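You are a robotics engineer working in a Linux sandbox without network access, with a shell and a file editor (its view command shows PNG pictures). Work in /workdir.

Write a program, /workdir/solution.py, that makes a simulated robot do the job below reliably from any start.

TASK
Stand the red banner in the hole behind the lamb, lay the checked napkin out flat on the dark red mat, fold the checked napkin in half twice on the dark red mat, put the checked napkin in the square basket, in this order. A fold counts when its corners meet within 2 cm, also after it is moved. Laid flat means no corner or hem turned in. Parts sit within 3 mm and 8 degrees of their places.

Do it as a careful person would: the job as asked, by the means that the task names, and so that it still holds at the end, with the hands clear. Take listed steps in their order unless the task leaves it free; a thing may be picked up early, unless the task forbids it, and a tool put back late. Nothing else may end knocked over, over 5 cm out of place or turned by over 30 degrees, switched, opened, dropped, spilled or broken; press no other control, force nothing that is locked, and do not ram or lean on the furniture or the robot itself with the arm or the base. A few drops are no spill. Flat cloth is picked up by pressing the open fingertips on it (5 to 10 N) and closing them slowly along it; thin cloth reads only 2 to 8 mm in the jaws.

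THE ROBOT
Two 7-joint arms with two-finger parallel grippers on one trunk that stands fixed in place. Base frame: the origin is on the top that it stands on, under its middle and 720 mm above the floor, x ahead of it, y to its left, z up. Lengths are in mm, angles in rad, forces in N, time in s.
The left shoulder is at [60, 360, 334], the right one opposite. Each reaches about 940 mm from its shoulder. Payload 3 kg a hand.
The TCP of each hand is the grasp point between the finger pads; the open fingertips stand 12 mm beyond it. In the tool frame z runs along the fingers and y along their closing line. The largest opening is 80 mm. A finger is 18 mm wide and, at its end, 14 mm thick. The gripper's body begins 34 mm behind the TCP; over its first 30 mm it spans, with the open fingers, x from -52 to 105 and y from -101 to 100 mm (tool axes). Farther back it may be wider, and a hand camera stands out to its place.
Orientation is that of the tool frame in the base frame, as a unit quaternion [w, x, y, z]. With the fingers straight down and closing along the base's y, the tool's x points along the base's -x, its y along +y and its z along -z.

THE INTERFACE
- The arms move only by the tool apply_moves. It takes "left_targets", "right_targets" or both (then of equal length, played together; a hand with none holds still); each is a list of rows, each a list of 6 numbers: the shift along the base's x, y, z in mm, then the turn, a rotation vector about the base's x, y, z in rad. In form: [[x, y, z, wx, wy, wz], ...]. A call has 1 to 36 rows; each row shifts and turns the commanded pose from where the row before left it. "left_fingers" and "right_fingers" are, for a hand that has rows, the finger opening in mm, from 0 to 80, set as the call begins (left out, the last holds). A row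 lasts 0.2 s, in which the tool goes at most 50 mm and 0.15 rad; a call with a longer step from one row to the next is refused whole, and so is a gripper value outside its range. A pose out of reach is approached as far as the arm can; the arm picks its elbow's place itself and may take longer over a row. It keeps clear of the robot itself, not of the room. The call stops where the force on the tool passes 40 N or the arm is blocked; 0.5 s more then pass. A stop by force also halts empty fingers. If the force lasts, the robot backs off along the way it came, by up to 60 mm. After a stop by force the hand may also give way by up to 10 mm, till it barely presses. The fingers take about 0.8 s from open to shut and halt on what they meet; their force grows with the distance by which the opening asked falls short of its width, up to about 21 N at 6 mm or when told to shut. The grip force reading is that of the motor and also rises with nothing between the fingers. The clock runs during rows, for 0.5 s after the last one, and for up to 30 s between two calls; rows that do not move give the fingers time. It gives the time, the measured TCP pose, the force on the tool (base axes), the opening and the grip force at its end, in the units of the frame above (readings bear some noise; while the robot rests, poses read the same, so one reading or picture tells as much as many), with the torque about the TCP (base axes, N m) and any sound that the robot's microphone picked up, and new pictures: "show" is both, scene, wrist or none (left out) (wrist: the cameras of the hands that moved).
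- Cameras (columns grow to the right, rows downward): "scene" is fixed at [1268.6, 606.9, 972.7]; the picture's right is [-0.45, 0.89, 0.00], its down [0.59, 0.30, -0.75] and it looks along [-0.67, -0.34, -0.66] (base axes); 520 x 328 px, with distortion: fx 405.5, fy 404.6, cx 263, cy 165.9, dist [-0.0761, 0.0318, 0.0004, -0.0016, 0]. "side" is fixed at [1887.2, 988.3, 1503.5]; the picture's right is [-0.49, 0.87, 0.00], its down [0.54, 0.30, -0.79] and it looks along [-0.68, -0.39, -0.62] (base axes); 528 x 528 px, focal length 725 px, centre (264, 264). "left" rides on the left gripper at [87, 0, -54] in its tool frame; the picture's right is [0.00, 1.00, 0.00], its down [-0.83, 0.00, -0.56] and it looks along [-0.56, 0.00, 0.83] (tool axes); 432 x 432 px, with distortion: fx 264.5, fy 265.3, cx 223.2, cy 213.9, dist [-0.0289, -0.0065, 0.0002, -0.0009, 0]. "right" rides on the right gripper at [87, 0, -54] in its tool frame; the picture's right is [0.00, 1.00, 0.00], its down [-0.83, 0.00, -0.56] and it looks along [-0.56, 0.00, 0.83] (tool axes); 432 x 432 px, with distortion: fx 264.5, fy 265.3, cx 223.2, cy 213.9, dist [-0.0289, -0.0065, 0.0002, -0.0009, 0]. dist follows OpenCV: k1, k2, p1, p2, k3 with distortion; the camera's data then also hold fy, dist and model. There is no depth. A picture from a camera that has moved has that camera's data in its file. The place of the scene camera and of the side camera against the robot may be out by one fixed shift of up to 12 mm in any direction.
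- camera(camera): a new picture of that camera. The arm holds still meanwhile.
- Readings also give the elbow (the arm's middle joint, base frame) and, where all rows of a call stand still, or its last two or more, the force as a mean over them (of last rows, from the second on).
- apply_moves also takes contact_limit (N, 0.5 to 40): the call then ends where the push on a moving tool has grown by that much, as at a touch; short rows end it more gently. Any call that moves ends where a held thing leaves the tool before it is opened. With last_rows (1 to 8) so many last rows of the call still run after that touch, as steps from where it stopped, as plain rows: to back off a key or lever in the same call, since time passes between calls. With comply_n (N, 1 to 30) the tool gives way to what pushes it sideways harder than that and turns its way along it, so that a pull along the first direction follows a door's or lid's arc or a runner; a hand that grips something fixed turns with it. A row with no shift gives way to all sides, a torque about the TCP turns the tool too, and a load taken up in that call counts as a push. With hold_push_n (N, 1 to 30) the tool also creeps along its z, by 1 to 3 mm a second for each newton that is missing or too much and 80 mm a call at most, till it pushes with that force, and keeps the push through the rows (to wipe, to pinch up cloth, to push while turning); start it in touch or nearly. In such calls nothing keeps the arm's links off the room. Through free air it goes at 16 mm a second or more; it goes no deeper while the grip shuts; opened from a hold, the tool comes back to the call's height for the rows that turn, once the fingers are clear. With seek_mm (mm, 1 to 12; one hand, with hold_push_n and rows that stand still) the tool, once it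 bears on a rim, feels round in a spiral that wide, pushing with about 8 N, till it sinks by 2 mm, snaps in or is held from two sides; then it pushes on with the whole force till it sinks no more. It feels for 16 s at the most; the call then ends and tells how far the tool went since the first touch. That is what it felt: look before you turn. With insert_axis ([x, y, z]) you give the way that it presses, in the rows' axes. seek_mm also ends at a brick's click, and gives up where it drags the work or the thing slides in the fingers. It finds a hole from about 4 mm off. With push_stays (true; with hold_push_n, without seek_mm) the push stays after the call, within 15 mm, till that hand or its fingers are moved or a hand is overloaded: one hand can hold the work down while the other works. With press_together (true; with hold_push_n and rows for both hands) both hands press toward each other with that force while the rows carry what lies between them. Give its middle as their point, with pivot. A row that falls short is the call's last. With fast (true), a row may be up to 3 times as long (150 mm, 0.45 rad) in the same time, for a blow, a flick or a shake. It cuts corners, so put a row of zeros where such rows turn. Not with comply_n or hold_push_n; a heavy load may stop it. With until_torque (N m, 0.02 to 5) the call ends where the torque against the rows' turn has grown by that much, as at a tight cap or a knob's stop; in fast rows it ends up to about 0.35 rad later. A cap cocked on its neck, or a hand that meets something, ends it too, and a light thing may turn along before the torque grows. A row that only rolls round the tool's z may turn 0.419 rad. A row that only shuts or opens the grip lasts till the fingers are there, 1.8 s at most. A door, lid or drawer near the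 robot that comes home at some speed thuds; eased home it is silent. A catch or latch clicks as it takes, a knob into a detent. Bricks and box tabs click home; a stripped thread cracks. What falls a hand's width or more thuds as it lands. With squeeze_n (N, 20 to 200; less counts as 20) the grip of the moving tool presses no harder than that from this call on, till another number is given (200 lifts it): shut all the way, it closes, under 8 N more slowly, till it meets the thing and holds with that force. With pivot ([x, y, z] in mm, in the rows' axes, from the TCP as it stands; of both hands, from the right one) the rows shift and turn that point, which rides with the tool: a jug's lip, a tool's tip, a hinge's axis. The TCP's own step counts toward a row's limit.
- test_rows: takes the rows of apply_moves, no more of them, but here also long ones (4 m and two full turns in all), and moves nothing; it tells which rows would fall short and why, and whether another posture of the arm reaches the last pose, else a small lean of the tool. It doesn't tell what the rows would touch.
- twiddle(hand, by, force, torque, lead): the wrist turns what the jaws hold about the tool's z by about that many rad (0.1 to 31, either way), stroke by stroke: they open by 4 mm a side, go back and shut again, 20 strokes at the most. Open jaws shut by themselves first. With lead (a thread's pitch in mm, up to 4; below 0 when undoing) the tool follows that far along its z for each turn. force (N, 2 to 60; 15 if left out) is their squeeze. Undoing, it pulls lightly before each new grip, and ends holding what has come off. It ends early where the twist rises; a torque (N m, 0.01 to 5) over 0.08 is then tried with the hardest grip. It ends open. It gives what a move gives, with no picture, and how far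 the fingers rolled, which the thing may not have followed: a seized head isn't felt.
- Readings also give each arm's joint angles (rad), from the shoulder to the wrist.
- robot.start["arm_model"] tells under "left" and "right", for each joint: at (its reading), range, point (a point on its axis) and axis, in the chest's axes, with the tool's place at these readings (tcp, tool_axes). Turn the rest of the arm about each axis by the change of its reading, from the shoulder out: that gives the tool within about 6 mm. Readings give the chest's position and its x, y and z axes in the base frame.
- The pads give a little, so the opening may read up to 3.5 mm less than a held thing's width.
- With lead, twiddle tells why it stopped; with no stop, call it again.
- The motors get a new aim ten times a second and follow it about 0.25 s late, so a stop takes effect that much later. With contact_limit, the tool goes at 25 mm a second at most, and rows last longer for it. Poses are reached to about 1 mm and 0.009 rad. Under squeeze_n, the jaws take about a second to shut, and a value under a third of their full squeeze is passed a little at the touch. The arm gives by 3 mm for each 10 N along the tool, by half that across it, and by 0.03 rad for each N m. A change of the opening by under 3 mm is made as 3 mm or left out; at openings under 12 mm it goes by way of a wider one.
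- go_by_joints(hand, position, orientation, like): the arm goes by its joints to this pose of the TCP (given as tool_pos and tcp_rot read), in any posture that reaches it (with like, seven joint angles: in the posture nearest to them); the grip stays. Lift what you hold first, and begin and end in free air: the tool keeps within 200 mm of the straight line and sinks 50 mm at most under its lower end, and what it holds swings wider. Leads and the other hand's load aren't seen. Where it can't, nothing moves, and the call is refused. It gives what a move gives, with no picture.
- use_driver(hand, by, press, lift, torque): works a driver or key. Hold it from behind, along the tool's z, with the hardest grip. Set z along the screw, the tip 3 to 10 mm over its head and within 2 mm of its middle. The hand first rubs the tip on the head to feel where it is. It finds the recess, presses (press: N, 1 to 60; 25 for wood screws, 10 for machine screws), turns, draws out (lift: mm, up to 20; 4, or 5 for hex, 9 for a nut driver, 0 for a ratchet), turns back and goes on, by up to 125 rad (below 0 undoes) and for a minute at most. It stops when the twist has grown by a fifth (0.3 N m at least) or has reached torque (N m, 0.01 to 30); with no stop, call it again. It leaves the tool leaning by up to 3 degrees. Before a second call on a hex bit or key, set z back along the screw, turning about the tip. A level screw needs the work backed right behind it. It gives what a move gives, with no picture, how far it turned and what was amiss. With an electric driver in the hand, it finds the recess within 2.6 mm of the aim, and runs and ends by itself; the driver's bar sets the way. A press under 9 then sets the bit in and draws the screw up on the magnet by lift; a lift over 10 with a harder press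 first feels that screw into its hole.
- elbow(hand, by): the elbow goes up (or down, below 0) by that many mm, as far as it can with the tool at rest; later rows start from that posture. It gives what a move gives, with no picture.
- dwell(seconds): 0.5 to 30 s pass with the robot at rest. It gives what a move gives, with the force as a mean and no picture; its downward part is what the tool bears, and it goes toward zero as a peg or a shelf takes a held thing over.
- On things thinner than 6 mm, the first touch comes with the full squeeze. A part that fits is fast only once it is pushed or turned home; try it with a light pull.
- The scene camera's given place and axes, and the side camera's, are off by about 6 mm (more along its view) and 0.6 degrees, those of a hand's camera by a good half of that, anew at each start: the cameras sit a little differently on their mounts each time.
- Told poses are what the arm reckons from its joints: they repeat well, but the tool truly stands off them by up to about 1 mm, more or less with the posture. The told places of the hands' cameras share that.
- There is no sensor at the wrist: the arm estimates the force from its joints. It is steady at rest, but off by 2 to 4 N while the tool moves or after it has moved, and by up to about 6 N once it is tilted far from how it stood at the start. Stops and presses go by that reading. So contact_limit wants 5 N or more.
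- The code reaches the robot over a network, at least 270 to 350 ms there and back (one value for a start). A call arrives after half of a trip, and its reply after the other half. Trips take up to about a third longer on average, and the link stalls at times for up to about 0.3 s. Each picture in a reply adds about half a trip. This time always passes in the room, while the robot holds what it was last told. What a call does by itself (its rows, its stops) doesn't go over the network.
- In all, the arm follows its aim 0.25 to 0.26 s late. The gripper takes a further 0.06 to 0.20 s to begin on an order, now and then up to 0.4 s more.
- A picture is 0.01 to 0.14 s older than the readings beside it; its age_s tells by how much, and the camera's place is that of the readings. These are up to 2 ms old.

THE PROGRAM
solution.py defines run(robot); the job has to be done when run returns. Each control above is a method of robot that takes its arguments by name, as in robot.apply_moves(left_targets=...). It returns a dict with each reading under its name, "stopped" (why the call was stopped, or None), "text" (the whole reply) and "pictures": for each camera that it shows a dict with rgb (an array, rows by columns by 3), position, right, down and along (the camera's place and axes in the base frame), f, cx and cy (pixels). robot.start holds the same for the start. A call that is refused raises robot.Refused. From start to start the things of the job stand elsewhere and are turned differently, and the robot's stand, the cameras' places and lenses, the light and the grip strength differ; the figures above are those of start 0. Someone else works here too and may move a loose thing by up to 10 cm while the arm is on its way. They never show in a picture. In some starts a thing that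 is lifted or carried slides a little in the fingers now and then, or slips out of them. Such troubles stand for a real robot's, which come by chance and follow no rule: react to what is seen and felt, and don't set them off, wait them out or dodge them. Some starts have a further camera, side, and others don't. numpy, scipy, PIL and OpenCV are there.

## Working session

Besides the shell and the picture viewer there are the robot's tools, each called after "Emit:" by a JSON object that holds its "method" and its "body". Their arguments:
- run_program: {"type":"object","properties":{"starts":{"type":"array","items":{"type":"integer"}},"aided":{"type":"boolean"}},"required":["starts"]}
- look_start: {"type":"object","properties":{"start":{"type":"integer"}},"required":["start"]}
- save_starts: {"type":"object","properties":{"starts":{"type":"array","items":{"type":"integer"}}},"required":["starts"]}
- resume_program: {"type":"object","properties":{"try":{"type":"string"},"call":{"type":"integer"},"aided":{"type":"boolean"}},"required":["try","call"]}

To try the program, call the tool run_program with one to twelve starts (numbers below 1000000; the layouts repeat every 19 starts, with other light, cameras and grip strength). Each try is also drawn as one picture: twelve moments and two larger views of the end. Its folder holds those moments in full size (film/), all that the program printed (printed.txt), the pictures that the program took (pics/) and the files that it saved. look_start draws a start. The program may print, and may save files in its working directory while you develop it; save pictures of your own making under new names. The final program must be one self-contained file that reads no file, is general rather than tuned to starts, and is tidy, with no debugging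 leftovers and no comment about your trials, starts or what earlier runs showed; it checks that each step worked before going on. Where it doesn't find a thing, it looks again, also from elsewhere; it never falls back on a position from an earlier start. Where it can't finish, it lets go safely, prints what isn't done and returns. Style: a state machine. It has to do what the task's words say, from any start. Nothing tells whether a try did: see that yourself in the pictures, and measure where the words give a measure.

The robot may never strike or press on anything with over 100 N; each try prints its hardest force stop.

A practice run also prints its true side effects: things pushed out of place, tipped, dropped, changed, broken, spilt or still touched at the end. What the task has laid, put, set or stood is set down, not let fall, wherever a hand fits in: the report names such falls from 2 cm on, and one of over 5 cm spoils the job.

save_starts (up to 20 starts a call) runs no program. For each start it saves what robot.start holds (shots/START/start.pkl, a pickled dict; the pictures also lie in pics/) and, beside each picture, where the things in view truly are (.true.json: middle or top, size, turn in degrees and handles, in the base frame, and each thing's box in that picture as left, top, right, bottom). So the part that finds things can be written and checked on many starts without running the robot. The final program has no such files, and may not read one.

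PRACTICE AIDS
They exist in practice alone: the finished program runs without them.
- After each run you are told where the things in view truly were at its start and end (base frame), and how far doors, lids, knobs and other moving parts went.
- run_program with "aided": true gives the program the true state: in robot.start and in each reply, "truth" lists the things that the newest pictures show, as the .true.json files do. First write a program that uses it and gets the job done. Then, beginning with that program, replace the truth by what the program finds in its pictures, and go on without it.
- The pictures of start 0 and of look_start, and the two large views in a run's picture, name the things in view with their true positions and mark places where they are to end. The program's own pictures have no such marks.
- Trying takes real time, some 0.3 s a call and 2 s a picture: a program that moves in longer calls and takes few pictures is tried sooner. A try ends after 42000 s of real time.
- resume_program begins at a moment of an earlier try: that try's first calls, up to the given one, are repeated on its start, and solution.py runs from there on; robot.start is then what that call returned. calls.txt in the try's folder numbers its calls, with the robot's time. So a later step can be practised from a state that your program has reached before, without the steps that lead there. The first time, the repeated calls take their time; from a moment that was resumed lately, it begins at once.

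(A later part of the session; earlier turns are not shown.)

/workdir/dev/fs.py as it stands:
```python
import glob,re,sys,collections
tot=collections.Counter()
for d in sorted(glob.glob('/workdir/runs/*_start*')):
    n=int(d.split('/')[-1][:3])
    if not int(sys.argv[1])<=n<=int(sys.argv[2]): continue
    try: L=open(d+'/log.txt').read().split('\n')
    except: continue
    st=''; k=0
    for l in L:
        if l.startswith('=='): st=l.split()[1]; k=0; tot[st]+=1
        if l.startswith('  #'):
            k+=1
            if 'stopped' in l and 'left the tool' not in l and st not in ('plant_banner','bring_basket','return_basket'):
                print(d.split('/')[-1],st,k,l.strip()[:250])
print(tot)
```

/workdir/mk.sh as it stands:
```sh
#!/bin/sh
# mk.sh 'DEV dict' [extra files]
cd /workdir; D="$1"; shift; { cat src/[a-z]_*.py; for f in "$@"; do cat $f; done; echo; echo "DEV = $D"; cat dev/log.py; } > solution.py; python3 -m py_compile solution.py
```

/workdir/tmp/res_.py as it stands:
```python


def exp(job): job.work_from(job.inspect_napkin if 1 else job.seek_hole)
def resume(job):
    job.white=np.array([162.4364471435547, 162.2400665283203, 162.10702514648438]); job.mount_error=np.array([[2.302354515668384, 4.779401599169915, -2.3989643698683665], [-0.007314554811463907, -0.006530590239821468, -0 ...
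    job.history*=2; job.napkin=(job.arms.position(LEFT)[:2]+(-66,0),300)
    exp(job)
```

Emit:
{"method": "run_program", "body": {"starts": [504,505,506,507,508,509,510,511,512,513,514,515]}}

```text
start 504: the program ran to its end; ended at 543 s after 168 calls; force stops 0; side effects: none; picture: runs/253_start504/film.png
truly, at the start (base frame, mm): plaster lamb middle [241.0, 214.0, 40.0], turned 162.0 degrees; easter banner middle [447.0, 212.0, 73.0], turned -98.0 degrees; checked napkin middle [599.0, 322.0, 11.0], its own corners [[504.0, 440.0, 1.0], [507.0, 224.0, 1.0], [690.0, 192.0, 1.0], [683.0, 427.0, 1.0]], 48% lying open; dark red mat top [405.0, -152.0, 4.0], turned -91.0 degrees; square basket top [361.0, 413.0, 5.0], turned -90.0 degrees; white egg middle [546.0, 742.0, 71.0], turned 0.0 degrees; dye bowl middle [290.0, 750.0, 80.0], turned 0.0 degrees; square basket middle [361.0, 413.0, 15.0], turned -90.0 degrees; white egg middle [494.0, 794.0, 71.0], turned 0.0 degrees; dark red mat middle [405.0, -152.0, 2.0], turned -91.0 degrees; banner block middle [451.0, 239.0, 12.0], turned -98.0 degrees; boiled egg tray middle [520.0, 820.0, 50.0], turned 90.0 degrees; white egg middle [546.0, 846.0, 71.0], turned 0.0 degrees
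truly, at the end (base frame, mm): plaster lamb middle [242.0, 214.0, 40.0], turned 162.0 degrees; easter banner middle [304.0, 182.0, 71.0], turned -43.0 degrees; checked napkin middle [346.0, 405.0, 13.0], its own corners [[279.0, 341.0, 9.0], [274.0, 337.0, 13.0], [280.0, 330.0, 6.0], [290.0, 335.0, 6.0]], 24% lying open; dark red mat top [405.0, -152.0, 4.0], turned -91.0 degrees; square basket top [360.0, 412.0, 5.0], turned -90.0 degrees; small t-shirt middle [369.0, -584.0, 52.0], its own corners (two of the hem, then the upper outer ends) [[479.0, -559.0, 55.0], [476.0, -634.0, 49.0], [397.0, -651.0, 51.0], [400.0, -521.0, 52.0]], the middle of its top edge [480.0, -582.0, 51.0], 29% lying open; banner block middle [451.0, 239.0, 12.0], turned -98.0 degrees; folded t-shirt middle [376.0, -582.0, 31.0], turned -89.0 degrees; folded t-shirt middle [387.0, -589.0, 10.0], turned -91.0 degrees; square basket middle [360.0, 412.0, 15.0], turned -90.0 degrees
The job is done.

start 505: the program ran to its end; ended at 485 s after 154 calls; force stops 0; side effects: none; picture: runs/253_start505/film.png
truly, at the start (base frame, mm): plaster lamb middle [214.0, 226.0, 40.0], turned 154.0 degrees; easter banner middle [355.0, 222.0, 73.0], turned -94.0 degrees; checked napkin middle [599.0, 322.0, 11.0], its own corners [[504.0, 440.0, 1.0], [507.0, 224.0, 1.0], [690.0, 192.0, 1.0], [683.0, 427.0, 1.0]], 48% lying open; dark red mat top [414.0, -150.0, 4.0], turned -90.0 degrees; square basket top [361.0, 413.0, 5.0], turned -90.0 degrees; square basket middle [361.0, 413.0, 15.0], turned -90.0 degrees; white egg middle [546.0, 742.0, 71.0], turned 0.0 degrees; dye bowl middle [290.0, 750.0, 80.0], turned 0.0 degrees; white egg middle [494.0, 794.0,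 71.0], turned 0.0 degrees; banner block middle [357.0, 249.0, 12.0], turned -94.0 degrees; dark red mat middle [414.0, -150.0, 2.0], turned -90.0 degrees; boiled egg tray middle [520.0, 820.0, 50.0], turned 90.0 degrees; white egg middle [546.0, 846.0, 71.0], turned 0.0 degrees
truly, at the end (base frame, mm): plaster lamb middle [214.0, 226.0, 40.0], turned 154.0 degrees; easter banner middle [274.0, 188.0, 71.0], turned -43.0 degrees; checked napkin middle [352.0, 401.0, 17.0], its own corners [[289.0, 337.0, 12.0], [295.0, 336.0, 8.0], [295.0, 339.0, 8.0], [291.0, 336.0, 6.0]], 22% lying open; dark red mat top [414.0, -150.0, 4.0], turned -90.0 degrees; square basket top [362.0, 410.0, 5.0], turned -90.0 degrees; small t-shirt middle [369.0, -584.0, 52.0], its own corners (two of the hem, then the upper outer ends) [[479.0, -559.0, 55.0], [476.0, -634.0, 49.0], [397.0, -651.0, 51.0], [400.0, -521.0, 52.0]], the middle of its top edge [480.0, -582.0, 51.0], 29% lying open; folded t-shirt middle [376.0, -582.0, 31.0], turned -89.0 degrees; folded t-shirt middle [387.0, -589.0, 10.0], turned -91.0 degrees; banner block middle [357.0, 248.0, 12.0], turned -94.0 degrees; square basket middle [362.0, 410.0, 15.0], turned -90.0 degrees
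The job is done.

start 506: the program ran to its end; ended at 493 s after 153 calls; force stops 0; side effects: none; picture: runs/253_start506/film.png
truly, at the start (base frame, mm): plaster lamb middle [257.0, 237.0, 40.0], turned 166.0 degrees; easter banner middle [459.0, 201.0, 73.0], turned -88.0 degrees; checked napkin middle [599.0, 322.0, 11.0], its own corners [[504.0, 440.0, 1.0], [507.0, 224.0, 1.0], [690.0, 192.0, 1.0], [683.0, 427.0, 1.0]], 48% lying open; dark red mat top [417.0, -155.0, 4.0], turned -90.0 degrees; square basket top [361.0, 413.0, 5.0], turned -90.0 degrees; square basket middle [361.0, 413.0, 15.0], turned -90.0 degrees; dark red mat middle [417.0, -155.0, 2.0], turned -90.0 degrees; white egg middle [546.0, 742.0, 71.0], turned 0.0 degrees; banner block middle [457.0, 228.0, 12.0], turned -87.0 degrees; white egg middle [494.0, 794.0, 71.0], turned 0.0 degrees; dye bowl middle [290.0, 750.0, 80.0], turned 0.0 degrees; boiled egg tray middle [520.0, 820.0, 50.0], turned 90.0 degrees; white egg middle [546.0, 846.0, 71.0], turned 0.0 degrees
truly, at the end (base frame, mm): plaster lamb middle [257.0, 237.0, 40.0], turned 166.0 degrees; easter banner middle [324.0, 213.0, 71.0], turned -32.0 degrees; checked napkin middle [353.0, 404.0, 15.0], its own corners [[281.0, 343.0, 7.0], [287.0, 345.0, 10.0], [281.0, 347.0, 12.0], [284.0, 345.0, 8.0]], 23% lying open; dark red mat top [417.0, -155.0, 4.0], turned -90.0 degrees; square basket top [360.0, 415.0, 5.0], turned -90.0 degrees; small t-shirt middle [369.0, -584.0, 52.0], its own corners (two of the hem, then the upper outer ends) [[479.0, -559.0, 55.0], [476.0, -634.0, 49.0], [397.0, -651.0, 51.0], [400.0, -521.0, 52.0]], the middle of its top edge [480.0, -582.0, 51.0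], 29% lying open; banner block middle [458.0, 228.0, 12.0], turned -87.0 degrees; folded t-shirt middle [376.0, -582.0, 31.0], turned -89.0 degrees; folded t-shirt middle [387.0, -589.0, 10.0], turned -91.0 degrees; square basket middle [360.0, 415.0, 15.0], turned -90.0 degrees
The job is done.

start 507: the program ran to its end; ended at 498 s after 160 calls; force stops 0; side effects: none; picture: runs/253_start507/film.png
truly, at the start (base frame, mm): plaster lamb middle [285.0, 226.0, 40.0], turned -171.0 degrees; easter banner middle [445.0, 206.0, 73.0], turned -69.0 degrees; checked napkin middle [599.0, 322.0, 11.0], its own corners [[504.0, 440.0, 1.0], [507.0, 224.0, 1.0], [690.0, 192.0, 1.0], [683.0, 427.0, 1.0]], 48% lying open; dark red mat top [447.0, -157.0, 4.0], turned -90.0 degrees; square basket top [361.0, 413.0, 5.0], turned -90.0 degrees; banner block middle [435.0, 232.0, 12.0], turned -69.0 degrees; dark red mat middle [447.0, -157.0, 2.0], turned -90.0 degrees; square basket middle [361.0, 413.0, 15.0], turned -90.0 degrees; white egg middle [546.0, 742.0, 71.0], turned 0.0 degrees; white egg middle [494.0, 794.0, 71.0], turned 0.0 degrees; dye bowl middle [290.0, 750.0, 80.0], turned 0.0 degrees; boiled egg tray middle [520.0, 820.0, 50.0], turned 90.0 degrees
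truly, at the end (base frame, mm): plaster lamb middle [286.0, 227.0, 40.0], turned -170.0 degrees; easter banner middle [355.0, 223.0, 71.0], turned -23.0 degrees; checked napkin middle [347.0, 407.0, 11.0], its own corners [[273.0, 350.0, 18.0], [283.0, 334.0, 11.0], [283.0, 338.0, 14.0], [280.0, 339.0, 9.0]], 25% lying open; dark red mat top [447.0, -157.0, 4.0], turned -90.0 degrees; square basket top [359.0, 415.0, 5.0], turned -90.0 degrees; small t-shirt middle [369.0, -584.0, 52.0], its own corners (two of the hem, then the upper outer ends) [[479.0, -559.0, 55.0], [476.0, -634.0, 49.0], [397.0, -651.0, 51.0], [400.0, -521.0, 52.0]], the middle of its top edge [480.0, -582.0, 51.0], 29% lying open; folded t-shirt middle [376.0, -582.0, 31.0], turned -89.0 degrees; banner block middle [435.0, 231.0, 12.0], turned -68.0 degrees; folded t-shirt middle [387.0, -589.0, 10.0], turned -91.0 degrees; square basket middle [359.0, 415.0, 15.0], turned -90.0 degrees; dark red mat middle [447.0, -157.0, 2.0], turned -90.0 degrees
The job is done.

start 508: the program ran to its end; ended at 566 s after 180 calls; force stops 0; side effects: none; picture: runs/253_start508/film.png
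truly, at the start (base frame, mm): plaster lamb middle [251.0, 217.0, 40.0], turned -159.0 degrees; easter banner middle [406.0, 202.0, 73.0], turned -100.0 degrees; checked napkin middle [599.0, 322.0, 11.0], its own corners [[504.0, 440.0, 1.0], [507.0, 224.0, 1.0], [690.0, 192.0, 1.0], [683.0, 427.0, 1.0]], 48% lying open; dark red mat top [420.0, -154.0, 4.0], turned -91.0 degrees; square basket top [361.0, 413.0, 5.0], turned -90.0 degrees; square basket middle [361.0, 413.0, 15.0], turned -90.0 degrees; white egg middle [546.0, 742.0, 71.0], turned 0.0 degrees; white egg middle [494.0, 794.0, 71.0], turned 0.0 degrees; banner block middle [411.0, 229.0, 12.0], turned -100.0 degrees; dye bowl middle [290.0, 750.0, 80.0], turned 0.0 degrees; dark red mat middle [420.0, -154.0, 2.0], turned -91.0 degrees; boiled egg tray middle [520.0, 820.0, 50.0], turned 90.0 degrees; white egg middle [546.0, 846.0, 71.0], turned 0.0 degrees
truly, at the end (base frame, mm): plaster lamb middle [251.0, 217.0, 40.0], turned -159.0 degrees; easter banner middle [317.0, 222.0, 71.0], turned -25.0 degrees; checked napkin middle [349.0, 398.0, 13.0], its own corners [[281.0, 331.0, 6.0], [278.0, 333.0, 13.0], [290.0, 330.0, 25.0], [291.0, 332.0, 10.0]], 24% lying open; dark red mat top [420.0, -154.0, 4.0], turned -91.0 degrees; square basket top [361.0, 413.0, 5.0], turned -90.0 degrees; small t-shirt middle [369.0, -584.0, 52.0], its own corners (two of the hem, then the upper outer ends) [[479.0, -559.0, 55.0], [476.0, -634.0, 49.0], [397.0, -651.0, 51.0], [400.0, -521.0, 52.0]], the middle of its top edge [480.0, -582.0, 51.0], 29% lying open; folded t-shirt middle [376.0, -582.0, 31.0], turned -89.0 degrees; banner block middle [410.0, 229.0, 12.0], turned -99.0 degrees; folded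 t-shirt middle [387.0, -589.0, 10.0], turned -91.0 degrees; square basket middle [361.0, 413.0, 15.0], turned -90.0 degrees
The job is done.

start 509: the program ran to its end; ended at 484 s after 151 calls; force stops 0; side effects: none; picture: runs/253_start509/film.png
truly, at the start (base frame, mm): plaster lamb middle [286.0, 211.0, 40.0], turned -159.0 degrees; easter banner middle [460.0, 209.0, 73.0], turned -105.0 degrees; checked napkin middle [599.0, 322.0, 11.0], its own corners [[504.0, 440.0, 1.0], [507.0, 224.0, 1.0], [690.0, 192.0, 1.0], [683.0, 427.0, 1.0]], 48% lying open; dark red mat top [432.0, -155.0, 4.0], turned -90.0 degrees; square basket top [361.0, 413.0, 5.0], turned -90.0 degrees; square basket middle [361.0, 413.0, 15.0], turned -90.0 degrees; dark red mat middle [432.0, -155.0, 2.0], turned -90.0 degrees; white egg middle [546.0, 742.0, 71.0], turned 0.0 degrees; banner block middle [467.0, 235.0, 12.0], turned -105.0 degrees; white egg middle [494.0, 794.0, 71.0], turned 0.0 degrees; dye bowl middle [290.0, 750.0, 80.0], turned 0.0 degrees; boiled egg tray middle [520.0, 820.0, 50.0], turned 90.0 degrees
truly, at the end (base frame, mm): plaster lamb middle [286.0, 211.0, 40.0], turned -159.0 degrees; easter banner middle [352.0, 217.0, 71.0], turned -24.0 degrees; checked napkin middle [349.0, 406.0, 17.0], its own corners [[288.0, 342.0, 13.0], [291.0, 331.0, 10.0], [291.0, 337.0, 7.0], [291.0, 338.0, 6.0]], 24% lying open; dark red mat top [432.0, -155.0, 4.0], turned -90.0 degrees; square basket top [358.0, 414.0, 5.0], turned -90.0 degrees; small t-shirt middle [369.0, -584.0, 52.0], its own corners (two of the hem, then the upper outer ends) [[479.0, -559.0, 55.0], [476.0, -634.0, 49.0], [397.0, -651.0, 51.0], [400.0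, -521.0, 52.0]], the middle of its top edge [480.0, -582.0, 51.0], 29% lying open; banner block middle [467.0, 235.0, 12.0], turned -105.0 degrees; folded t-shirt middle [376.0, -582.0, 31.0], turned -89.0 degrees; folded t-shirt middle [387.0, -589.0, 10.0], turned -91.0 degrees; square basket middle [358.0, 414.0, 15.0], turned -90.0 degrees
The job is done.

start 510: the program ran to its end; ended at 476 s after 153 calls; force stops 0; side effects: none; picture: runs/253_start510/film.png
truly, at the start (base frame, mm): plaster lamb middle [229.0, 228.0, 40.0], turned -163.0 degrees; easter banner middle [341.0, 224.0, 73.0], turned -95.0 degrees; checked napkin middle [599.0, 322.0, 11.0], its own corners [[504.0, 440.0, 1.0], [507.0, 224.0, 1.0], [690.0, 192.0, 1.0], [683.0, 427.0, 1.0]], 48% lying open; dark red mat top [404.0, -149.0, 4.0], turned -91.0 degrees; square basket top [361.0, 413.0, 5.0], turned -90.0 degrees; square basket middle [361.0, 413.0, 15.0], turned -90.0 degrees; dye bowl middle [290.0, 750.0, 80.0], turned 0.0 degrees; white egg middle [546.0, 742.0, 71.0], turned 0.0 degrees; white egg middle [494.0, 794.0, 71.0], turned 0.0 degrees; boiled egg tray middle [520.0, 820.0, 50.0], turned 90.0 degrees; white egg middle [546.0, 846.0, 71.0], turned 0.0 degrees; banner block middle [343.0, 251.0, 12.0], turned -95.0 degrees; dark red mat middle [404.0, -149.0, 2.0], turned -91.0 degrees; white egg middle [494.0, 898.0, 71.0], turned 0.0 degrees
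truly, at the end (base frame, mm): plaster lamb middle [228.0, 228.0, 40.0], turned -163.0 degrees; easter banner middle [293.0, 226.0, 71.0], turned -35.0 degrees; checked napkin middle [353.0, 402.0, 14.0], its own corners [[281.0, 346.0, 12.0], [293.0, 336.0, 8.0], [288.0, 338.0, 9.0], [285.0, 340.0, 7.0]], 25% lying open; dark red mat top [404.0, -149.0, 4.0], turned -91.0 degrees; square basket top [361.0, 413.0, 5.0], turned -89.0 degrees; small t-shirt middle [369.0, -584.0, 52.0], its own corners (two of the hem, then the upper outer ends) [[479.0, -559.0, 55.0], [476.0, -634.0, 49.0], [397.0, -651.0, 51.0], [400.0, -521.0, 52.0]], the middle of its top edge [480.0, -582.0, 51.0], 29% lying open; folded t-shirt middle [376.0, -582.0, 31.0], turned -89.0 degrees; folded t-shirt middle [387.0, -589.0, 10.0], turned -91.0 degrees; banner block middle [341.0, 251.0, 12.0], turned -94.0 degrees; square basket middle [361.0, 413.0, 15.0], turned -89.0 degrees
The job is done.

start 511: the program ran to its end; ended at 482 s after 154 calls; force stops 0; side effects: none; picture: runs/253_start511/film.png
truly, at the start (base frame, mm): plaster lamb middle [267.0, 217.0, 40.0], turned -179.0 degrees; easter banner middle [392.0, 206.0, 73.0], turned -73.0 degrees; checked napkin middle [599.0, 322.0, 11.0], its own corners [[504.0, 440.0, 1.0], [507.0, 224.0, 1.0], [690.0, 192.0, 1.0], [683.0, 427.0, 1.0]], 48% lying open; dark red mat top [424.0, -152.0, 4.0], turned -92.0 degrees; square basket top [361.0, 413.0, 5.0], turned -90.0 degrees; square basket middle [361.0, 413.0, 15.0], turned -90.0 degrees; banner block middle [383.0, 232.0, 12.0], turned -73.0 degrees; white egg middle [546.0, 742.0, 71.0], turned 0.0 degrees; white egg middle [494.0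, 794.0, 71.0], turned 0.0 degrees; dark red mat middle [424.0, -152.0, 2.0], turned -92.0 degrees
truly, at the end (base frame, mm): plaster lamb middle [267.0, 217.0, 40.0], turned -179.0 degrees; easter banner middle [336.0, 203.0, 71.0], turned -29.0 degrees; checked napkin middle [354.0, 404.0, 14.0], its own corners [[290.0, 338.0, 15.0], [289.0, 343.0, 12.0], [288.0, 330.0, 20.0], [297.0, 337.0, 7.0]], 24% lying open; dark red mat top [424.0, -152.0, 4.0], turned -92.0 degrees; square basket top [365.0, 410.0, 5.0], turned -90.0 degrees; small t-shirt middle [369.0, -584.0, 52.0], its own corners (two of the hem, then the upper outer ends) [[479.0, -559.0, 55.0], [476.0, -634.0, 49.0], [397.0, -651.0, 51.0], [400.0, -521.0, 52.0]], the middle of its top edge [480.0, -582.0, 51.0], 29% lying open; folded t-shirt middle [376.0, -582.0, 31.0], turned -89.0 degrees; folded t-shirt middle [387.0, -589.0, 10.0], turned -91.0 degrees; banner block middle [384.0, 231.0, 12.0], turned -73.0 degrees; square basket middle [365.0, 410.0, 15.0], turned -90.0 degrees
The job is done.

start 512: the program ran to its end; ended at 471 s after 149 calls; force stops 1, the hardest at 185 N; side effects: none; picture: runs/253_start512/film.png
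truly, at the start (base frame, mm): plaster lamb middle [271.0, 226.0, 40.0], turned 153.0 degrees; easter banner middle [408.0, 218.0, 73.0], turned -81.0 degrees; checked napkin middle [599.0, 322.0, 11.0], its own corners [[504.0, 440.0, 1.0], [507.0, 224.0, 1.0], [690.0, 192.0, 1.0], [683.0, 427.0, 1.0]], 48% lying open; dark red mat top [406.0, -148.0, 4.0], turned -91.0 degrees; square basket top [361.0, 413.0, 5.0], turned -90.0 degrees; square basket middle [361.0, 413.0, 15.0], turned -90.0 degrees; white egg middle [546.0, 742.0, 71.0], turned 0.0 degrees; dark red mat middle [406.0, -148.0, 2.0], turned -91.0 degrees; white egg middle [494.0, 794.0, 71.0], turned 0.0 degrees; banner block middle [404.0, 245.0, 12.0], turned -81.0 degrees; dye bowl middle [290.0, 750.0, 80.0], turned 0.0 degrees; boiled egg tray middle [520.0, 820.0, 50.0], turned 90.0 degrees
truly, at the end (base frame, mm): plaster lamb middle [271.0, 225.0, 40.0], turned 153.0 degrees; easter banner middle [334.0, 191.0, 71.0], turned -31.0 degrees; checked napkin middle [360.0, 394.0, 17.0], its own corners [[286.0, 341.0, 14.0], [293.0, 334.0, 10.0], [293.0, 335.0, 9.0], [300.0, 338.0, 7.0]], 22% lying open; dark red mat top [406.0, -148.0, 4.0], turned -91.0 degrees; square basket top [359.0, 414.0, 5.0], turned -90.0 degrees; small t-shirt middle [369.0, -584.0, 52.0], its own corners (two of the hem, then the upper outer ends) [[479.0, -559.0, 55.0], [476.0, -634.0, 49.0], [397.0, -651.0, 51.0], [400.0, -521.0, 52.0]], the middle of its top edge [480.0, -582.0, 51.0], 29% lying open; folded t-shirt middle [376.0, -582.0, 31.0], turned -89.0 degrees; banner block middle [405.0, 245.0, 12.0], turned -82.0 degrees; folded t-shirt middle [387.0, -589.0, 10.0], turned -91.0 degrees; square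 basket middle [359.0, 414.0, 15.0], turned -90.0 degrees
tidy_top_corner: stopped in row 2 (right hand): the force on the tool passed its limit at 185 N (the readings are from after the stop)
The job is done.

start 513: the program ran to its end; ended at 479 s after 151 calls; force stops 0; side effects: none; picture: runs/253_start513/film.png
truly, at the start (base frame, mm): plaster lamb middle [226.0, 230.0, 40.0], turned 152.0 degrees; easter banner middle [435.0, 214.0, 73.0], turned -84.0 degrees; checked napkin middle [599.0, 322.0, 11.0], its own corners [[504.0, 440.0, 1.0], [507.0, 224.0, 1.0], [690.0, 192.0, 1.0], [683.0, 427.0, 1.0]], 48% lying open; dark red mat top [447.0, -151.0, 4.0], turned -90.0 degrees; square basket top [361.0, 413.0, 5.0], turned -90.0 degrees; square basket middle [361.0, 413.0, 15.0], turned -90.0 degrees; white egg middle [546.0, 742.0, 71.0], turned 0.0 degrees; banner block middle [432.0, 241.0, 12.0], turned -84.0 degrees; dye bowl middle [290.0, 750.0, 80.0], turned 0.0 degrees; white egg middle [494.0, 794.0, 71.0], turned 0.0 degrees; dark red mat middle [447.0, -151.0, 2.0], turned -90.0 degrees; boiled egg tray middle [520.0, 820.0, 50.0], turned 90.0 degrees
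truly, at the end (base frame, mm): plaster lamb middle [226.0, 230.0, 40.0], turned 152.0 degrees; easter banner middle [287.0, 193.0, 71.0], turned -37.0 degrees; checked napkin middle [346.0, 407.0, 14.0], its own corners [[289.0, 337.0, 20.0], [298.0, 327.0, 10.0], [294.0, 329.0, 11.0], [297.0, 334.0, 12.0]], 25% lying open; dark red mat top [447.0, -151.0, 4.0], turned -90.0 degrees; square basket top [360.0, 412.0, 5.0], turned -90.0 degrees; small t-shirt middle [369.0, -584.0, 52.0], its own corners (two of the hem, then the upper outer ends) [[479.0, -559.0, 55.0], [476.0, -634.0, 49.0], [397.0, -651.0, 51.0], [400.0, -521.0, 52.0]], the middle of its top edge [480.0, -582.0, 51.0], 29% lying open; folded t-shirt middle [376.0, -582.0, 31.0], turned -89.0 degrees; banner block middle [432.0, 242.0, 12.0], turned -84.0 degrees; folded t-shirt middle [387.0, -589.0, 10.0], turned -91.0 degrees; square basket middle [360.0, 412.0, 15.0], turned -90.0 degrees; dark red mat middle [447.0, -151.0, 2.0], turned -90.0 degrees
The job is done.

start 514: the program ran to its end; ended at 524 s after 161 calls; force stops 1, the hardest at 40 N; side effects: none; picture: runs/253_start514/film.png
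truly, at the start (base frame, mm): plaster lamb middle [292.0, 217.0, 40.0], turned 162.0 degrees; easter banner middle [437.0, 200.0, 73.0], turned -83.0 degrees; checked napkin middle [599.0, 322.0, 11.0], its own corners [[504.0, 440.0, 1.0], [507.0, 224.0, 1.0], [690.0, 192.0, 1.0], [683.0, 427.0, 1.0]], 48% lying open; dark red mat top [414.0, -150.0, 4.0], turned -90.0 degrees; square basket top [361.0, 413.0, 5.0], turned -90.0 degrees; white egg middle [546.0, 742.0, 71.0], turned 0.0 degrees; square basket middle [361.0, 413.0, 15.0], turned -90.0 degrees; dark red mat middle [414.0, -150.0, 2.0], turned -90.0 degrees; dye bowl middle [290.0, 750.0, 80.0], turned 0.0 degrees; white egg middle [494.0, 794.0, 71.0], turned 0.0 degrees; banner block middle [433.0, 227.0, 12.0], turned -83.0 degrees; boiled egg tray middle [520.0, 820.0, 50.0], turned 90.0 degrees; white egg middle [546.0, 846.0, 71.0], turned 0.0 degrees
truly, at the end (base frame, mm): plaster lamb middle [292.0, 217.0, 40.0], turned 162.0 degrees; easter banner middle [358.0, 189.0, 71.0], turned -30.0 degrees; checked napkin middle [354.0, 408.0, 13.0], its own corners [[282.0, 346.0, 9.0], [288.0, 338.0, 16.0], [294.0, 337.0, 11.0], [293.0, 337.0, 9.0]], 25% lying open; dark red mat top [414.0, -150.0, 4.0], turned -90.0 degrees; square basket top [361.0, 411.0, 5.0], turned -90.0 degrees; small t-shirt middle [369.0, -584.0, 52.0], its own corners (two of the hem, then the upper outer ends) [[479.0, -559.0, 55.0], [476.0, -634.0, 49.0], [397.0, -651.0, 51.0], [400.0, -521.0, 52.0]], the middle of its top edge [480.0, -582.0, 51.0], 29% lying open; folded t-shirt middle [376.0, -582.0, 31.0], turned -89.0 degrees; banner block middle [433.0, 227.0, 12.0], turned -83.0 degrees; folded t-shirt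 middle [387.0, -589.0, 10.0], turned -91.0 degrees; square basket middle [361.0, 411.0, 15.0], turned -90.0 degrees
tidy_top_corner: stopped in row 2 (right hand): the force on the tool passed its limit at 40 N (the readings are from after the stop)
The job is done.

start 515: the program ran to its end; ended at 567 s after 184 calls; force stops 0; side effects: none; picture: runs/253_start515/film.png
truly, at the start (base frame, mm): plaster lamb middle [277.0, 204.0, 40.0], turned -178.0 degrees; easter banner middle [411.0, 214.0, 73.0], turned -78.0 degrees; checked napkin middle [599.0, 322.0, 11.0], its own corners [[504.0, 440.0, 1.0], [507.0, 224.0, 1.0], [690.0, 192.0, 1.0], [683.0, 427.0, 1.0]], 48% lying open; dark red mat top [414.0, -145.0, 4.0], turned -89.0 degrees; square basket top [361.0, 413.0, 5.0], turned -90.0 degrees; square basket middle [361.0, 413.0, 15.0], turned -90.0 degrees; white egg middle [546.0, 742.0, 71.0], turned 0.0 degrees; banner block middle [406.0, 241.0, 12.0], turned -78.0 degrees; dark red mat middle [414.0, -145.0, 2.0], turned -89.0 degrees; white egg middle [494.0, 794.0, 71.0], turned 0.0 degrees; dye bowl middle [290.0, 750.0, 80.0], turned 0.0 degrees; boiled egg tray middle [520.0, 820.0, 50.0], turned 90.0 degrees; white egg middle [546.0, 846.0, 71.0], turned 0.0 degrees
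truly, at the end (base frame, mm): plaster lamb middle [277.0, 204.0, 40.0], turned -177.0 degrees; easter banner middle [346.0, 193.0, 71.0], turned -29.0 degrees; checked napkin middle [348.0, 409.0, 15.0], its own corners [[290.0, 339.0, 11.0], [287.0, 330.0, 12.0], [280.0, 332.0, 12.0], [297.0, 336.0, 6.0]], 24% lying open; dark red mat top [414.0, -145.0, 4.0], turned -89.0 degrees; square basket top [361.0, 410.0, 5.0], turned -90.0 degrees; small t-shirt middle [369.0, -584.0, 52.0], its own corners (two of the hem, then the upper outer ends) [[479.0, -559.0, 55.0], [476.0, -634.0, 49.0], [397.0, -651.0, 51.0], [400.0, -521.0, 52.0]], the middle of its top edge [480.0, -582.0, 51.0], 29% lying open; folded t-shirt middle [376.0, -582.0, 31.0], turned -89.0 degrees; banner block middle [405.0, 240.0, 12.0], turned -77.0 degrees; square basket middle [361.0, 410.0, 15.0], turned -90.0 degrees
bring_basket: stopped in row 24 (left hand): the held thing left the tool
bring_basket: stopped in row 13 (left hand): the held thing left the tool
return_basket: stopped in row 36 (left hand): the held thing left the tool
The job is done.
```

```bash
cd /workdir; grep -n -B9 -A3 "passed its limit" runs/253_start512/calls.txt | cut -c1-330; echo; grep -n -B9 -A2 "passed its limit" runs/253_start514/calls.txt | cut -c1-330; ls runs/253_start512; cat dev/res.py; cat dev/log.py
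```

```text
calls.txt
film
film.png
pics
printed.txt
solution.py
# res.py RUN START steps_done 'DEV extras' [files]: builds a solution that resumes with exp(job) (default: run from inspect_napkin)
import sys,pickle,subprocess,numpy as np
run,start,done=map(int,sys.argv[1:4]); w,e,mat,_=pickle.load(open('/workdir/runs/%03d_start%d/keep.pkl'%(run,start),'rb'))
e=e if e.ndim>1 else np.array([e,np.zeros(3)])
open('/workdir/tmp/res_.py','w').write(f'''

def exp(job): job.work_from(job.inspect_napkin if {done} else job.seek_hole)
def resume(job):
    job.white=np.array({w.tolist()}); job.mount_error=np.array({e.tolist()}); job.mat=Box(np.array({mat.tolist()})); job.steps_done={done}; job.hole=np.array({pickle.load(open('/workdir/runs/%03d_start%d/state.pkl'%(run,start),'rb'))['hole'].tolist()})
    job.history*=2; job.napkin=(job.arms.position(LEFT)[:2]+(-66,0),300)
    exp(job)
''')
subprocess.run(['/workdir/mk.sh',"{'resume':resume,%s}"%sys.argv[4],'tmp/res_.py']+sys.argv[5:])


# ======== development only
import pickle, traceback, time
_F = open('log.txt', 'w')
def LOG(*a): print(*a, file=_F, flush=True)
TR = {}; KEEP = []; STATE = ['']; NCALL = [0]
def width(points): return max(norm(a - b) for a in points for b in points)
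def _rel(C):
    a = 45 if C[0, 1] < 250 else 90; M = np.array([at(heading(a), 0), at(heading(a + 90), 0), UP])
    return ''.join('(%d,%d,%d)' % tuple(np.round(M @ (C[i] - C[0]))) for i in (3, 2, 1))
def _nap():
    t = TR.get('checked napkin')
    if not t: return ''
    C = np.array(t['own_corners']); d = lambda i, j: norm(C[i] - C[j])
    if max(d(*k) for k in combinations(range(4),2))<90: return 'nap Q%d c1=%s top%d rel3,2,1 %s' % (max(d(*k) for k in combinations(range(4),2)), '%d,%d,%d' % tuple(C[1]), t['top_z'], _rel(C))
    if max(d(0,3),d(1,2))<90: return 'nap H c0=%s c1=%s top%d 3-0 %s 2-1 %s' % ('%d,%d,%d' % tuple(C[0]), '%d,%d,%d' % tuple(C[1]), t['top_z'], '(%d,%d,%d)' % tuple(C[3]-C[0]), '(%d,%d,%d)' % tuple(C[2]-C[1]))
    return 'nap %s top%d open%.2f d01,23,03,12,02,13=%s' % (' '.join('%d,%d,%d' % tuple(p) for p in C), t['top_z'], t['lies_open'], [round(d(*k)) for k in ((0,1),(2,3),(0,3),(1,2),(0,2),(1,3))])
def _short():
    t = TR.get('checked napkin')
    if not t: return ''
    C = np.array(t['own_corners']); D = sorted(round(norm(C[i] - C[j])) for i, j in combinations(range(4), 2))
    return '%.2f%s' % (t['lies_open'], '/%d' % D[-1] if D[-1] < 80 else '/%d,%d' % (D[0], D[1]) if D[1] < 60 else '')
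_send = Arms.send
def send(self, rows, fingers=None, **o):
    if DEV.get('pics') and STATE[0] in DEV['pics']: o['show'] = 'both'
    before = self.reply
    try: _send(self, rows, fingers, **o)
    finally:
        Q = self.reply; NCALL[0] += 1
        LOG('  #%d t%.0f' % (NCALL[0], Q['t']), ' | '.join('%s %s F%s w%.1f j%.1f' % (h[0], Q[h + '_tool_pos'], [round(f) for f in Q[h + '_wrist_force']], Q[h + '_gripper_width'], Q[h + '_joint angles'][2]) for h in rows), Q['stopped'] or '', *[l for l in Q['text'].split('\n') if 'sound' in l or 'short' in l])
        if Q is not before and Q.get('pictures'):
            for t in Q.get('truth') or []:
                if 'centre' in t and t['name'] in ('checked napkin', 'easter banner', 'plaster lamb', 'square basket', 'banner block', 'dark red mat'):
                    if 'own_corners' in t and DEV.get('roll'): t = dict(t, own_corners=np.roll(t['own_corners'], DEV['roll'], 0).tolist())
                    old = TR.get(t['name']); TR[t['name']] = t
                    if t['name'] == 'checked napkin':
                        if not old or old['own_corners'] != t['own_corners']: LOG('     ', _nap())
                    elif not old or norm(np.subtract(old['centre'], t['centre'])) > 1.5: LOG('     ', t['name'], t['centre'], t['yaw'], t['tilt'], t['foot_top_z'])
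            q = dict(Q); q['pictures'] = {k: v for k, v in Q['pictures'].items() if k == LEFT}; KEEP.append((NCALL[0], STATE[0], q))
Arms.send = send
_untw = Arms.untwist
def untw(self, h):
    b = self.reply[h + '_joint angles']; _untw(self, h)
    if b is not self.reply[h + '_joint angles']: NCALL[0] += 1; LOG('  #%d untwist' % NCALL[0], h, b, self.reply[h + '_joint angles']); TRACE.append('U' + h[0])
Arms.untwist = untw
class Stop(BaseException): pass
TRACE = []
def _wrap(name):
    f = getattr(Job, name)
    def g(self):
        if name in DEV.get('stop', ()) and self.history.count(name) >= DEV['stop'][name]: raise Stop
        STATE[0] = name; LOG('==', name, 'after call', NCALL[0])
        pickle.dump({k: v for k, v in vars(self).items() if k in ('white', 'mount_error', 'hole', 'ball', 'steps_done')} | {'mat': self.mat and self.mat.corners()}, open('state.pkl', 'wb'))
        try: return f(self)
        finally:
            if name in ('inspect_napkin', 'check_corners', 'check_basket') and isinstance(self.napkin, Napkin):
                n = self.napkin; LOG('   seen share %.3f' % n.share, 'box', n.box.size.round(), 'sides', [(round(s.length), round(s.bend), round(s.first.angle), round(s.first.blunt)) for s in n.sides()], 'corners', [s.first.point.round().tolist() for s in n.sides()])
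                TRACE.append('[%s]' % (_short() + (_rel(np.array(TR['checked napkin']['own_corners'])) if TR and self.history[-2:][0] in ('fold_again', 'return_basket') else '') + (' g%d' % self.gap if name == 'check_corners' else '')))
            elif name not in ('survey','take_banner','check_banner','seek_banner','inspect_basket','take_open_edge'): TRACE.append(name[:4])
    g.__name__ = name; setattr(Job, name, g)
for _n in [n for n in vars(Job) if n.split('_')[0] in ('survey', 'seek', 'take', 'plant', 'inspect', 'fetch', 'spread', 'fold', 'tow', 'raise', 'shake', 'open', 'smooth', 'tidy', 'pat', 'nip', 'bring', 'draw', 'return') or n in ('check_banner', 'check_basket', 'check_corners', 'lay_in_basket')]: _wrap(_n)
CYCLE = [0]
def PAR(name, default):
    if '=' in name: LOG('   ', name); TRACE.append(name)
    V = DEV.get('V', [{}]); return V[CYCLE[0] % len(V)].get(name, DEV.get(name, default))
LAY = {0: {'plaster lamb': [226.0, 230.0], 'dark red mat': [447.0, -151.0], 'banner block': [432.0, 241.0]}, 1: {'plaster lamb': [292.0, 217.0], 'dark red mat': [414.0, -150.0], 'banner block': [433.0, 227.0]}, 2: {'plaster lamb': [277.0, 204.0], 'dark red mat': [414.0, -145.0], 'banner block': [406.0, 241.0]}, 3: {'plaster lamb': [225.0, 224.0], 'banner block': [433.0, 244.0], 'dark red mat': [419.0, -157.0]}, 4: {'plaster lamb': [275.0, 246.0], 'dark red mat': [438.0, -153.0], 'banner block': [438.0, 236.0]}, 5: {'plaster lamb': [269.0, 225.0], 'banner block': [438.0, 254.0], 'dark red mat': [398.0, -149.0]}, 6: {'plaster lamb': [268.0, 437.0], 'dark red mat': [394.0, 46.0]}, 7: {'plaster lamb': [273.0, 198.0], 'dark red mat': [402.0, -154.0], 'banner block': [405.0, 243.0]}, 8: {'plaster lamb': [288.0, 199.0], 'dark red mat': [413.0, -155.0], 'banner block': [449.0, 230.0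]}, 9: {'plaster lamb': [278.0, 445.0], 'dark red mat': [394.0, 48.0]}, 10: {'plaster lamb': [241.0, 214.0], 'banner block': [451.0, 239.0], 'dark red mat': [405.0, -152.0]}, 11: {'plaster lamb': [214.0, 226.0], 'dark red mat': [414.0, -150.0], 'banner block': [357.0, 249.0]}, 12: {'plaster lamb': [257.0, 237.0], 'banner block': [457.0, 228.0], 'dark red mat': [417.0, -155.0]}, 13: {'plaster lamb': [285.0, 226.0], 'banner block': [435.0, 232.0], 'dark red mat': [447.0, -157.0]}, 14: {'plaster lamb': [251.0, 217.0], 'banner block': [411.0, 229.0], 'dark red mat': [420.0, -154.0]}, 15: {'plaster lamb': [286.0, 211.0], 'banner block': [467.0, 235.0], 'dark red mat': [432.0, -155.0]}, 16: {'plaster lamb': [229.0, 228.0], 'banner block': [343.0, 251.0], 'dark red mat': [404.0, -149.0]}, 17: {'plaster lamb': [267.0, 217.0], 'dark red mat': [424.0, -152.0], 'banner block': [383.0, 232.0]}, 18: {'plaster lamb': [271.0, 226.0], 'dark red mat': [406.0, -148.0], 'banner block': [404.0, 245.0]}}
def run(robot):
    if 'R' in DEV:
        T = {t['name']: t['centre'][:2] for t in robot.start['truth'] if 'centre' in t}
        lay = min(LAY, key=lambda s: np.mean([norm(np.subtract(T[n], p)) for n, p in LAY[s].items() if n in T]))
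        DEV.update(DEV['R'][(lay - DEV['first']) % 19 % len(DEV['R'])]); TRACE.append(str(DEV['R'][(lay - DEV['first']) % 19 % len(DEV['R'])]).replace("'", '').replace(' ', ''))
        LOG('PARS', TRACE[-1])
    job = Job(robot); t0 = time.time()
    try:
        if 'resume' in DEV: DEV['resume'](job)
        else: job.run()
    except Stop: pass
    except Exception: print(traceback.format_exc()[-900:])
    print(*TRACE, 't=%.0f' % job.arms.reply['t'], 'real %.0f' % (time.time() - t0))
    pickle.dump((job.white, job.mount_error, job.mat and job.mat.corners(), KEEP), open('keep.pkl', 'wb'))
```

```bash
cd /workdir; python3 dev/fs.py 150 252 | cut -c1-260 | tail -70
```

```text
153_start253 nip_corners 4 #6 t426 l [538.7, 69.8, 22.3] F[0, -1, 1] w5.1 j0.1 stopped in row 1 (left hand): the force on the tool passed its limit at 40 N (the readings are from after the stop); the commanded pose is now the measured one
167_start274 smooth_napkin 5 #54 t174 l [637.9, 89.6, 17.7] F[-1, -2, 5] w30.4 j0.3 | r [639.8, -184.4, 17.9] F[-1, -1, 1] w30.0 j-0.1 stopped in row 2 (left hand): the force on the tool passed its limit at 136 N (the readings are from after the stop); the com
168_start272  8 #8 t233 l [349.3, 114.6, 18.5] F[0, -1, 3] w0.0 j0.1 stopped in row 21 (left hand): the force on the tool passed its limit at 67 N (the readings are from after the stop); the commanded pose is now the measured one
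171_start292 take_open_edge 15 #112 t358 l [514.9, 24.4, 23.4] F[-1, 2, 3] w2.6 j-0.2 | r [610.7, -75.1, 23.7] F[1, 0, 3] w1.8 j-0.3 stopped in row 19 (left hand): the force on the tool passed its limit at 40 N (the readings are from after the stop); the comma
171_start294 take_open_edge 15 #135 t439 l [519.7, 56.5, 24.1] F[0, 1, 1] w3.1 j-0.1 | r [606.9, -34.3, 25.1] F[0, 1, 1] w1.7 j-0.2 stopped in row 18 (left hand): the force on the tool passed its limit at 40 N (the readings are from after the stop); the comman
173_start298 take_open_edge 19 #129 t413 l [512.7, 26.4, 23.7] F[-1, -1, -1] w2.3 j-0.2 stopped in row 2 (left hand): the force on the tool passed its limit at 40 N (the readings are from after the stop); the commanded pose is now the measured one
173_start300 take_open_edge 15 #113 t359 l [511.3, 28.6, 23.9] F[-1, 1, 1] w2.3 j-0.2 | r [604.9, -60.1, 26.0] F[-1, 2, -1] w2.0 j-0.3 stopped in row 19 (left hand): the force on the tool passed its limit at 40 N (the readings are from after the stop); the com
173_start302 take_open_edge 15 #121 t410 l [514.2, 22.1, 24.1] F[0, -2, 2] w2.5 j-0.2 | r [603.9, -64.2, 25.9] F[0, 2, 4] w2.0 j-0.3 stopped in row 18 (left hand): the force on the tool passed its limit at 40 N (the readings are from after the stop); the comma
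173_start304 take_open_edge 19 #125 t412 l [510.7, 30.8, 26.5] F[0, -1, 4] w2.3 j-0.2 stopped in row 2 (left hand): the force on the tool passed its limit at 40 N (the readings are from after the stop); the commanded pose is now the measured one
176_start332 nip_corners 4 #86 t273 l [362.4, -95.1, 17.4] F[-1, -2, 2] w2.3 j0.3 stopped in row 1 (left hand): the force on the tool passed its limit at 42 N (the readings are from after the stop); the commanded pose is now the measured one
176_start334 take_open_edge 48 #156 t482 l [511.2, 18.8, 23.2] F[0, 1, 2] w3.1 j-0.5 stopped in row 1 (left hand): the force on the tool passed its limit at 40 N (the readings are from after the stop); the commanded pose is now the measured one
176_start336 take_open_edge 58 #156 t486 l [506.2, 16.3, 22.7] F[1, -1, 1] w2.2 j-0.6 stopped in row 1 (left hand): the force on the tool passed its limit at 40 N (the readings are from after the stop); the commanded pose is now the measured one
176_start337 take_open_edge 46 #145 t449 l [518.3, 21.2, 22.4] F[0, 1, 1] w58.0 j-0.5 stopped in row 9 (left hand): the force on the tool passed its limit at 40 N (the readings are from after the stop); the commanded pose is now the measured one
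176_start337 take_open_edge 56 #155 t472 l [502.7, 21.5, 22.6] F[1, 1, 2] w2.6 j-0.6 stopped in row 3 (left hand): the force on the tool passed its limit at 40 N (the readings are from after the stop); the commanded pose is now the measured one
176_start339 take_open_edge 29 #160 t475 l [516.5, 14.7, 22.3] F[0, 2, 2] w33.9 j-0.1 stopped in row 1 (left hand): the force on the tool passed its limit at 40 N (the readings are from after the stop); the commanded pose is now the measured one
176_start339 take_open_edge 38 #169 t494 l [510.7, 15.1, 45.6] F[0, 2, 3] w41.6 j-0.1 stopped in row 3 (left hand): the force on the tool passed its limit at 40 N (the readings are from after the stop); the commanded pose is now the measured one
178_start352 take_open_edge 93 #192 t572 l [496.6, 23.1, 45.0] F[1, 1, -2] w14.6 j-0.8 stopped in row 3 (left hand): the force on the tool passed its limit at 40 N (the readings are from after the stop); the commanded pose is now the measured one
178_start353 take_open_edge 38 #160 t496 l [504.2, 20.5, 21.9] F[1, 1, 0] w22.7 j-0.5 stopped in row 1 (left hand): the force on the tool passed its limit at 40 N (the readings are from after the stop); the commanded pose is now the measured one
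178_start356 take_open_edge 78 #176 t538 l [503.6, 14.1, 45.0] F[-2, 1, 4] w33.2 j-0.7 stopped in row 4 (left hand): the force on the tool passed its limit at 46 N (the readings are from after the stop); the commanded pose is now the measured one
178_start356 take_open_edge 85 #183 t554 l [508.9, 13.0, 45.2] F[-1, -2, 4] w43.2 j-0.8 stopped in row 4 (left hand): the force on the tool passed its limit at 46 N (the readings are from after the stop); the commanded pose is now the measured one
178_start356 take_open_edge 92 #190 t570 l [503.1, 15.7, 45.7] F[-2, -1, 5] w34.0 j-0.8 stopped in row 4 (left hand): the force on the tool passed its limit at 48 N (the readings are from after the stop); the commanded pose is now the measured one
178_start356 take_open_edge 99 #197 t586 l [502.2, 17.4, 45.6] F[-2, 0, 5] w33.6 j-0.8 stopped in row 4 (left hand): the force on the tool passed its limit at 47 N (the readings are from after the stop); the commanded pose is now the measured one
178_start358 nip_corners 9 #248 t726 l [484.6, 33.1, 46.8] F[1, 0, 2] w24.1 j0.1 stopped in row 3 (left hand): the force on the tool passed its limit at 40 N (the readings are from after the stop); the commanded pose is now the measured one
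178_start358 nip_corners 9 #263 t758 l [485.3, 32.5, 45.9] F[1, -1, 1] w21.8 j0.1 stopped in row 3 (left hand): the force on the tool passed its limit at 40 N (the readings are from after the stop); the commanded pose is now the measured one
178_start359 take_open_edge 68 #175 t523 l [467.5, 37.9, 46.2] F[0, 0, 1] w0.0 j-0.7 stopped in row 13 (left hand): the force on the tool passed its limit at 44 N (the readings are from after the stop); the commanded pose is now the measured one
178_start359 take_open_edge 92 #199 t580 l [457.3, 35.2, 46.2] F[0, 1, 1] w0.0 j-0.8 stopped in row 13 (left hand): the force on the tool passed its limit at 46 N (the readings are from after the stop); the commanded pose is now the measured one
178_start360 take_open_edge 9 #117 t374 r [449.8, -223.0, 18.2] F[-1, -2, 2] w55.9 j0.3 stopped in row 9 (right hand): the force on the tool passed its limit at 40 N (the readings are from after the stop); the commanded pose is now the measured one
181_start386 fold_once 5 #54 t183 l [327.8, -31.2, 18.9] F[0, -2, 1] w2.1 j-0.1 | r [599.0, -28.8, 18.4] F[0, 0, 0] w2.4 j0.0 stopped in row 6 (left hand): the force on the tool passed its limit at 52 N (the readings are from after the stop); the commanded pos
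181_start386 take_open_edge 3 #107 t362 l [419.2, -48.8, 17.1] F[0, 0, 0] w49.5 j0.3 stopped in row 9 (left hand): the force on the tool passed its limit at 40 N (the readings are from after the stop); the commanded pose is now the measured one
181_start389 spread_napkin 4 #36 t122 l [516.7, 250.3, 18.2] F[0, 0, 1] w47.0 j0.2 | r [562.7, -16.8, 18.3] F[-1, -1, 1] w47.0 j0.0 stopped in row 12 (left hand): the force on the tool passed its limit at 70 N (the readings are from after the stop); the comman
218_start418 take_open_edge 9 #111 t352 r [449.2, -223.3, 17.9] F[-2, -1, 0] w55.8 j0.3 stopped in row 9 (right hand): the force on the tool passed its limit at 40 N (the readings are from after the stop); the commanded pose is now the measured one
223_start429 fold_once 4 #55 t180 l [339.8, -50.4, 17.9] F[-1, 1, 2] w44.2 j0.2 | r [612.1, -37.4, 17.8] F[1, 1, 0] w44.2 j0.1 stopped in row 12 (left hand): the force on the tool passed its limit at 122 N (the readings are from after the stop); the commanded 
233_start452 take_open_edge 3 #129 t412 l [365.0, -124.4, 17.1] F[0, 0, -1] w48.9 j-0.2 stopped in row 9 (left hand): the force on the tool passed its limit at 40 N (the readings are from after the stop); the commanded pose is now the measured one
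233_start458 tidy_top_corner 6 #55 t178 r [349.3, 26.2, 17.4] F[2, 0, 0] w39.6 j0.5 stopped in row 7 (right hand): the force on the tool passed its limit at 82 N (the readings are from after the stop); the commanded pose is now the measured one
Counter({'inspect_napkin': 1206, 'inspect_basket': 630, 'check_corners': 471, 'check_basket': 314, 'nip_corners': 293, 'bring_basket': 218, 'spread_napkin': 216, 'fold_again': 216, 'fold_once': 214, 'fetch_napkin': 207, 'survey': 203, 'take_banner': 203, 'plan
```

```bash
cd /workdir; sed -n 40,72p runs/253_start512/calls.txt | cut -c1-300; echo;  sed -n 44,66p runs/253_start514/calls.txt | cut -c1-300; ls runs/253_start512/pics | head -60
```

```text
40 133.6 s apply_moves
41 141.5 s apply_moves
42 142.5 s apply_moves
43 144.2 s apply_moves
44 145.4 s apply_moves
45 146.6 s apply_moves
46 147.8 s apply_moves
47 149.0 s apply_moves
48 151.6 s apply_moves
49 155.6 s apply_moves
50 160.0 s apply_moves
51 163.4 s apply_moves
52 167.8 s apply_moves
53 169.8 s apply_moves
54 175.6 s apply_moves
55 176.7 s apply_moves
56 178.3 s apply_moves
57 179.5 s apply_moves
58 181.1 s apply_moves
59 182.7 s apply_moves
60 186.7 s apply_moves
61 189.8 s apply_moves
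62 193.1 s apply_moves
63 199.7 s apply_moves
64 201.6 s apply_moves
65 205.0 s apply_moves
66 211.8 s apply_moves
67 213.4 s apply_moves
68 215.8 s apply_moves
69 219.8 s apply_moves
70 225.6 s apply_moves
71 226.8 s apply_moves
72 228.0 s apply_moves

44 153.6 s apply_moves
45 155.7 s apply_moves
46 157.0 s apply_moves
47 158.2 s apply_moves
48 159.5 s apply_moves
49 162.2 s apply_moves
50 166.2 s apply_moves
51 167.9 s apply_moves
52 170.5 s go_by_joints
53 173.9 s apply_moves
54 179.1 s apply_moves
55 183.6 s apply_moves
56 185.7 s apply_moves
57 189.1 s apply_moves
58 191.6 s apply_moves
59 194.4 s apply_moves
60 198.5 s apply_moves
61 203.0 s apply_moves
62 206.5 s apply_moves
63 210.6 s apply_moves
64 212.6 s apply_moves
65 218.5 s apply_moves
66 219.7 s apply_moves
000_left.json
000_left.png
000_right.json
000_right.png
000_scene.json
000_scene.png
000_side.json
000_side.png
002_left.json
002_left.png
004_left.json
004_left.png
005_left.json
005_left.png
007_left.json
007_left.png
008_left.json
008_left.png
010_left.json
010_left.png
011_left.json
011_left.png
013_left.json
013_left.png
014_left.json
014_left.png
018_left.json
018_left.png
026_left.json
026_left.png
028_left.json
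028_left.png
029_left.json
029_left.png
031_left.json
031_left.png
043_left.json
043_left.png
044_left.json
044_left.png
046_left.json
046_left.png
070_left.json
070_left.png
084_left.json
084_left.png
102_left.json
102_left.png
120_left.json
120_left.png
122_left.json
122_left.png
129_left.json
129_left.png
131_left.json
131_left.png
132_left.json
132_left.png
133_left.json
133_left.png
```

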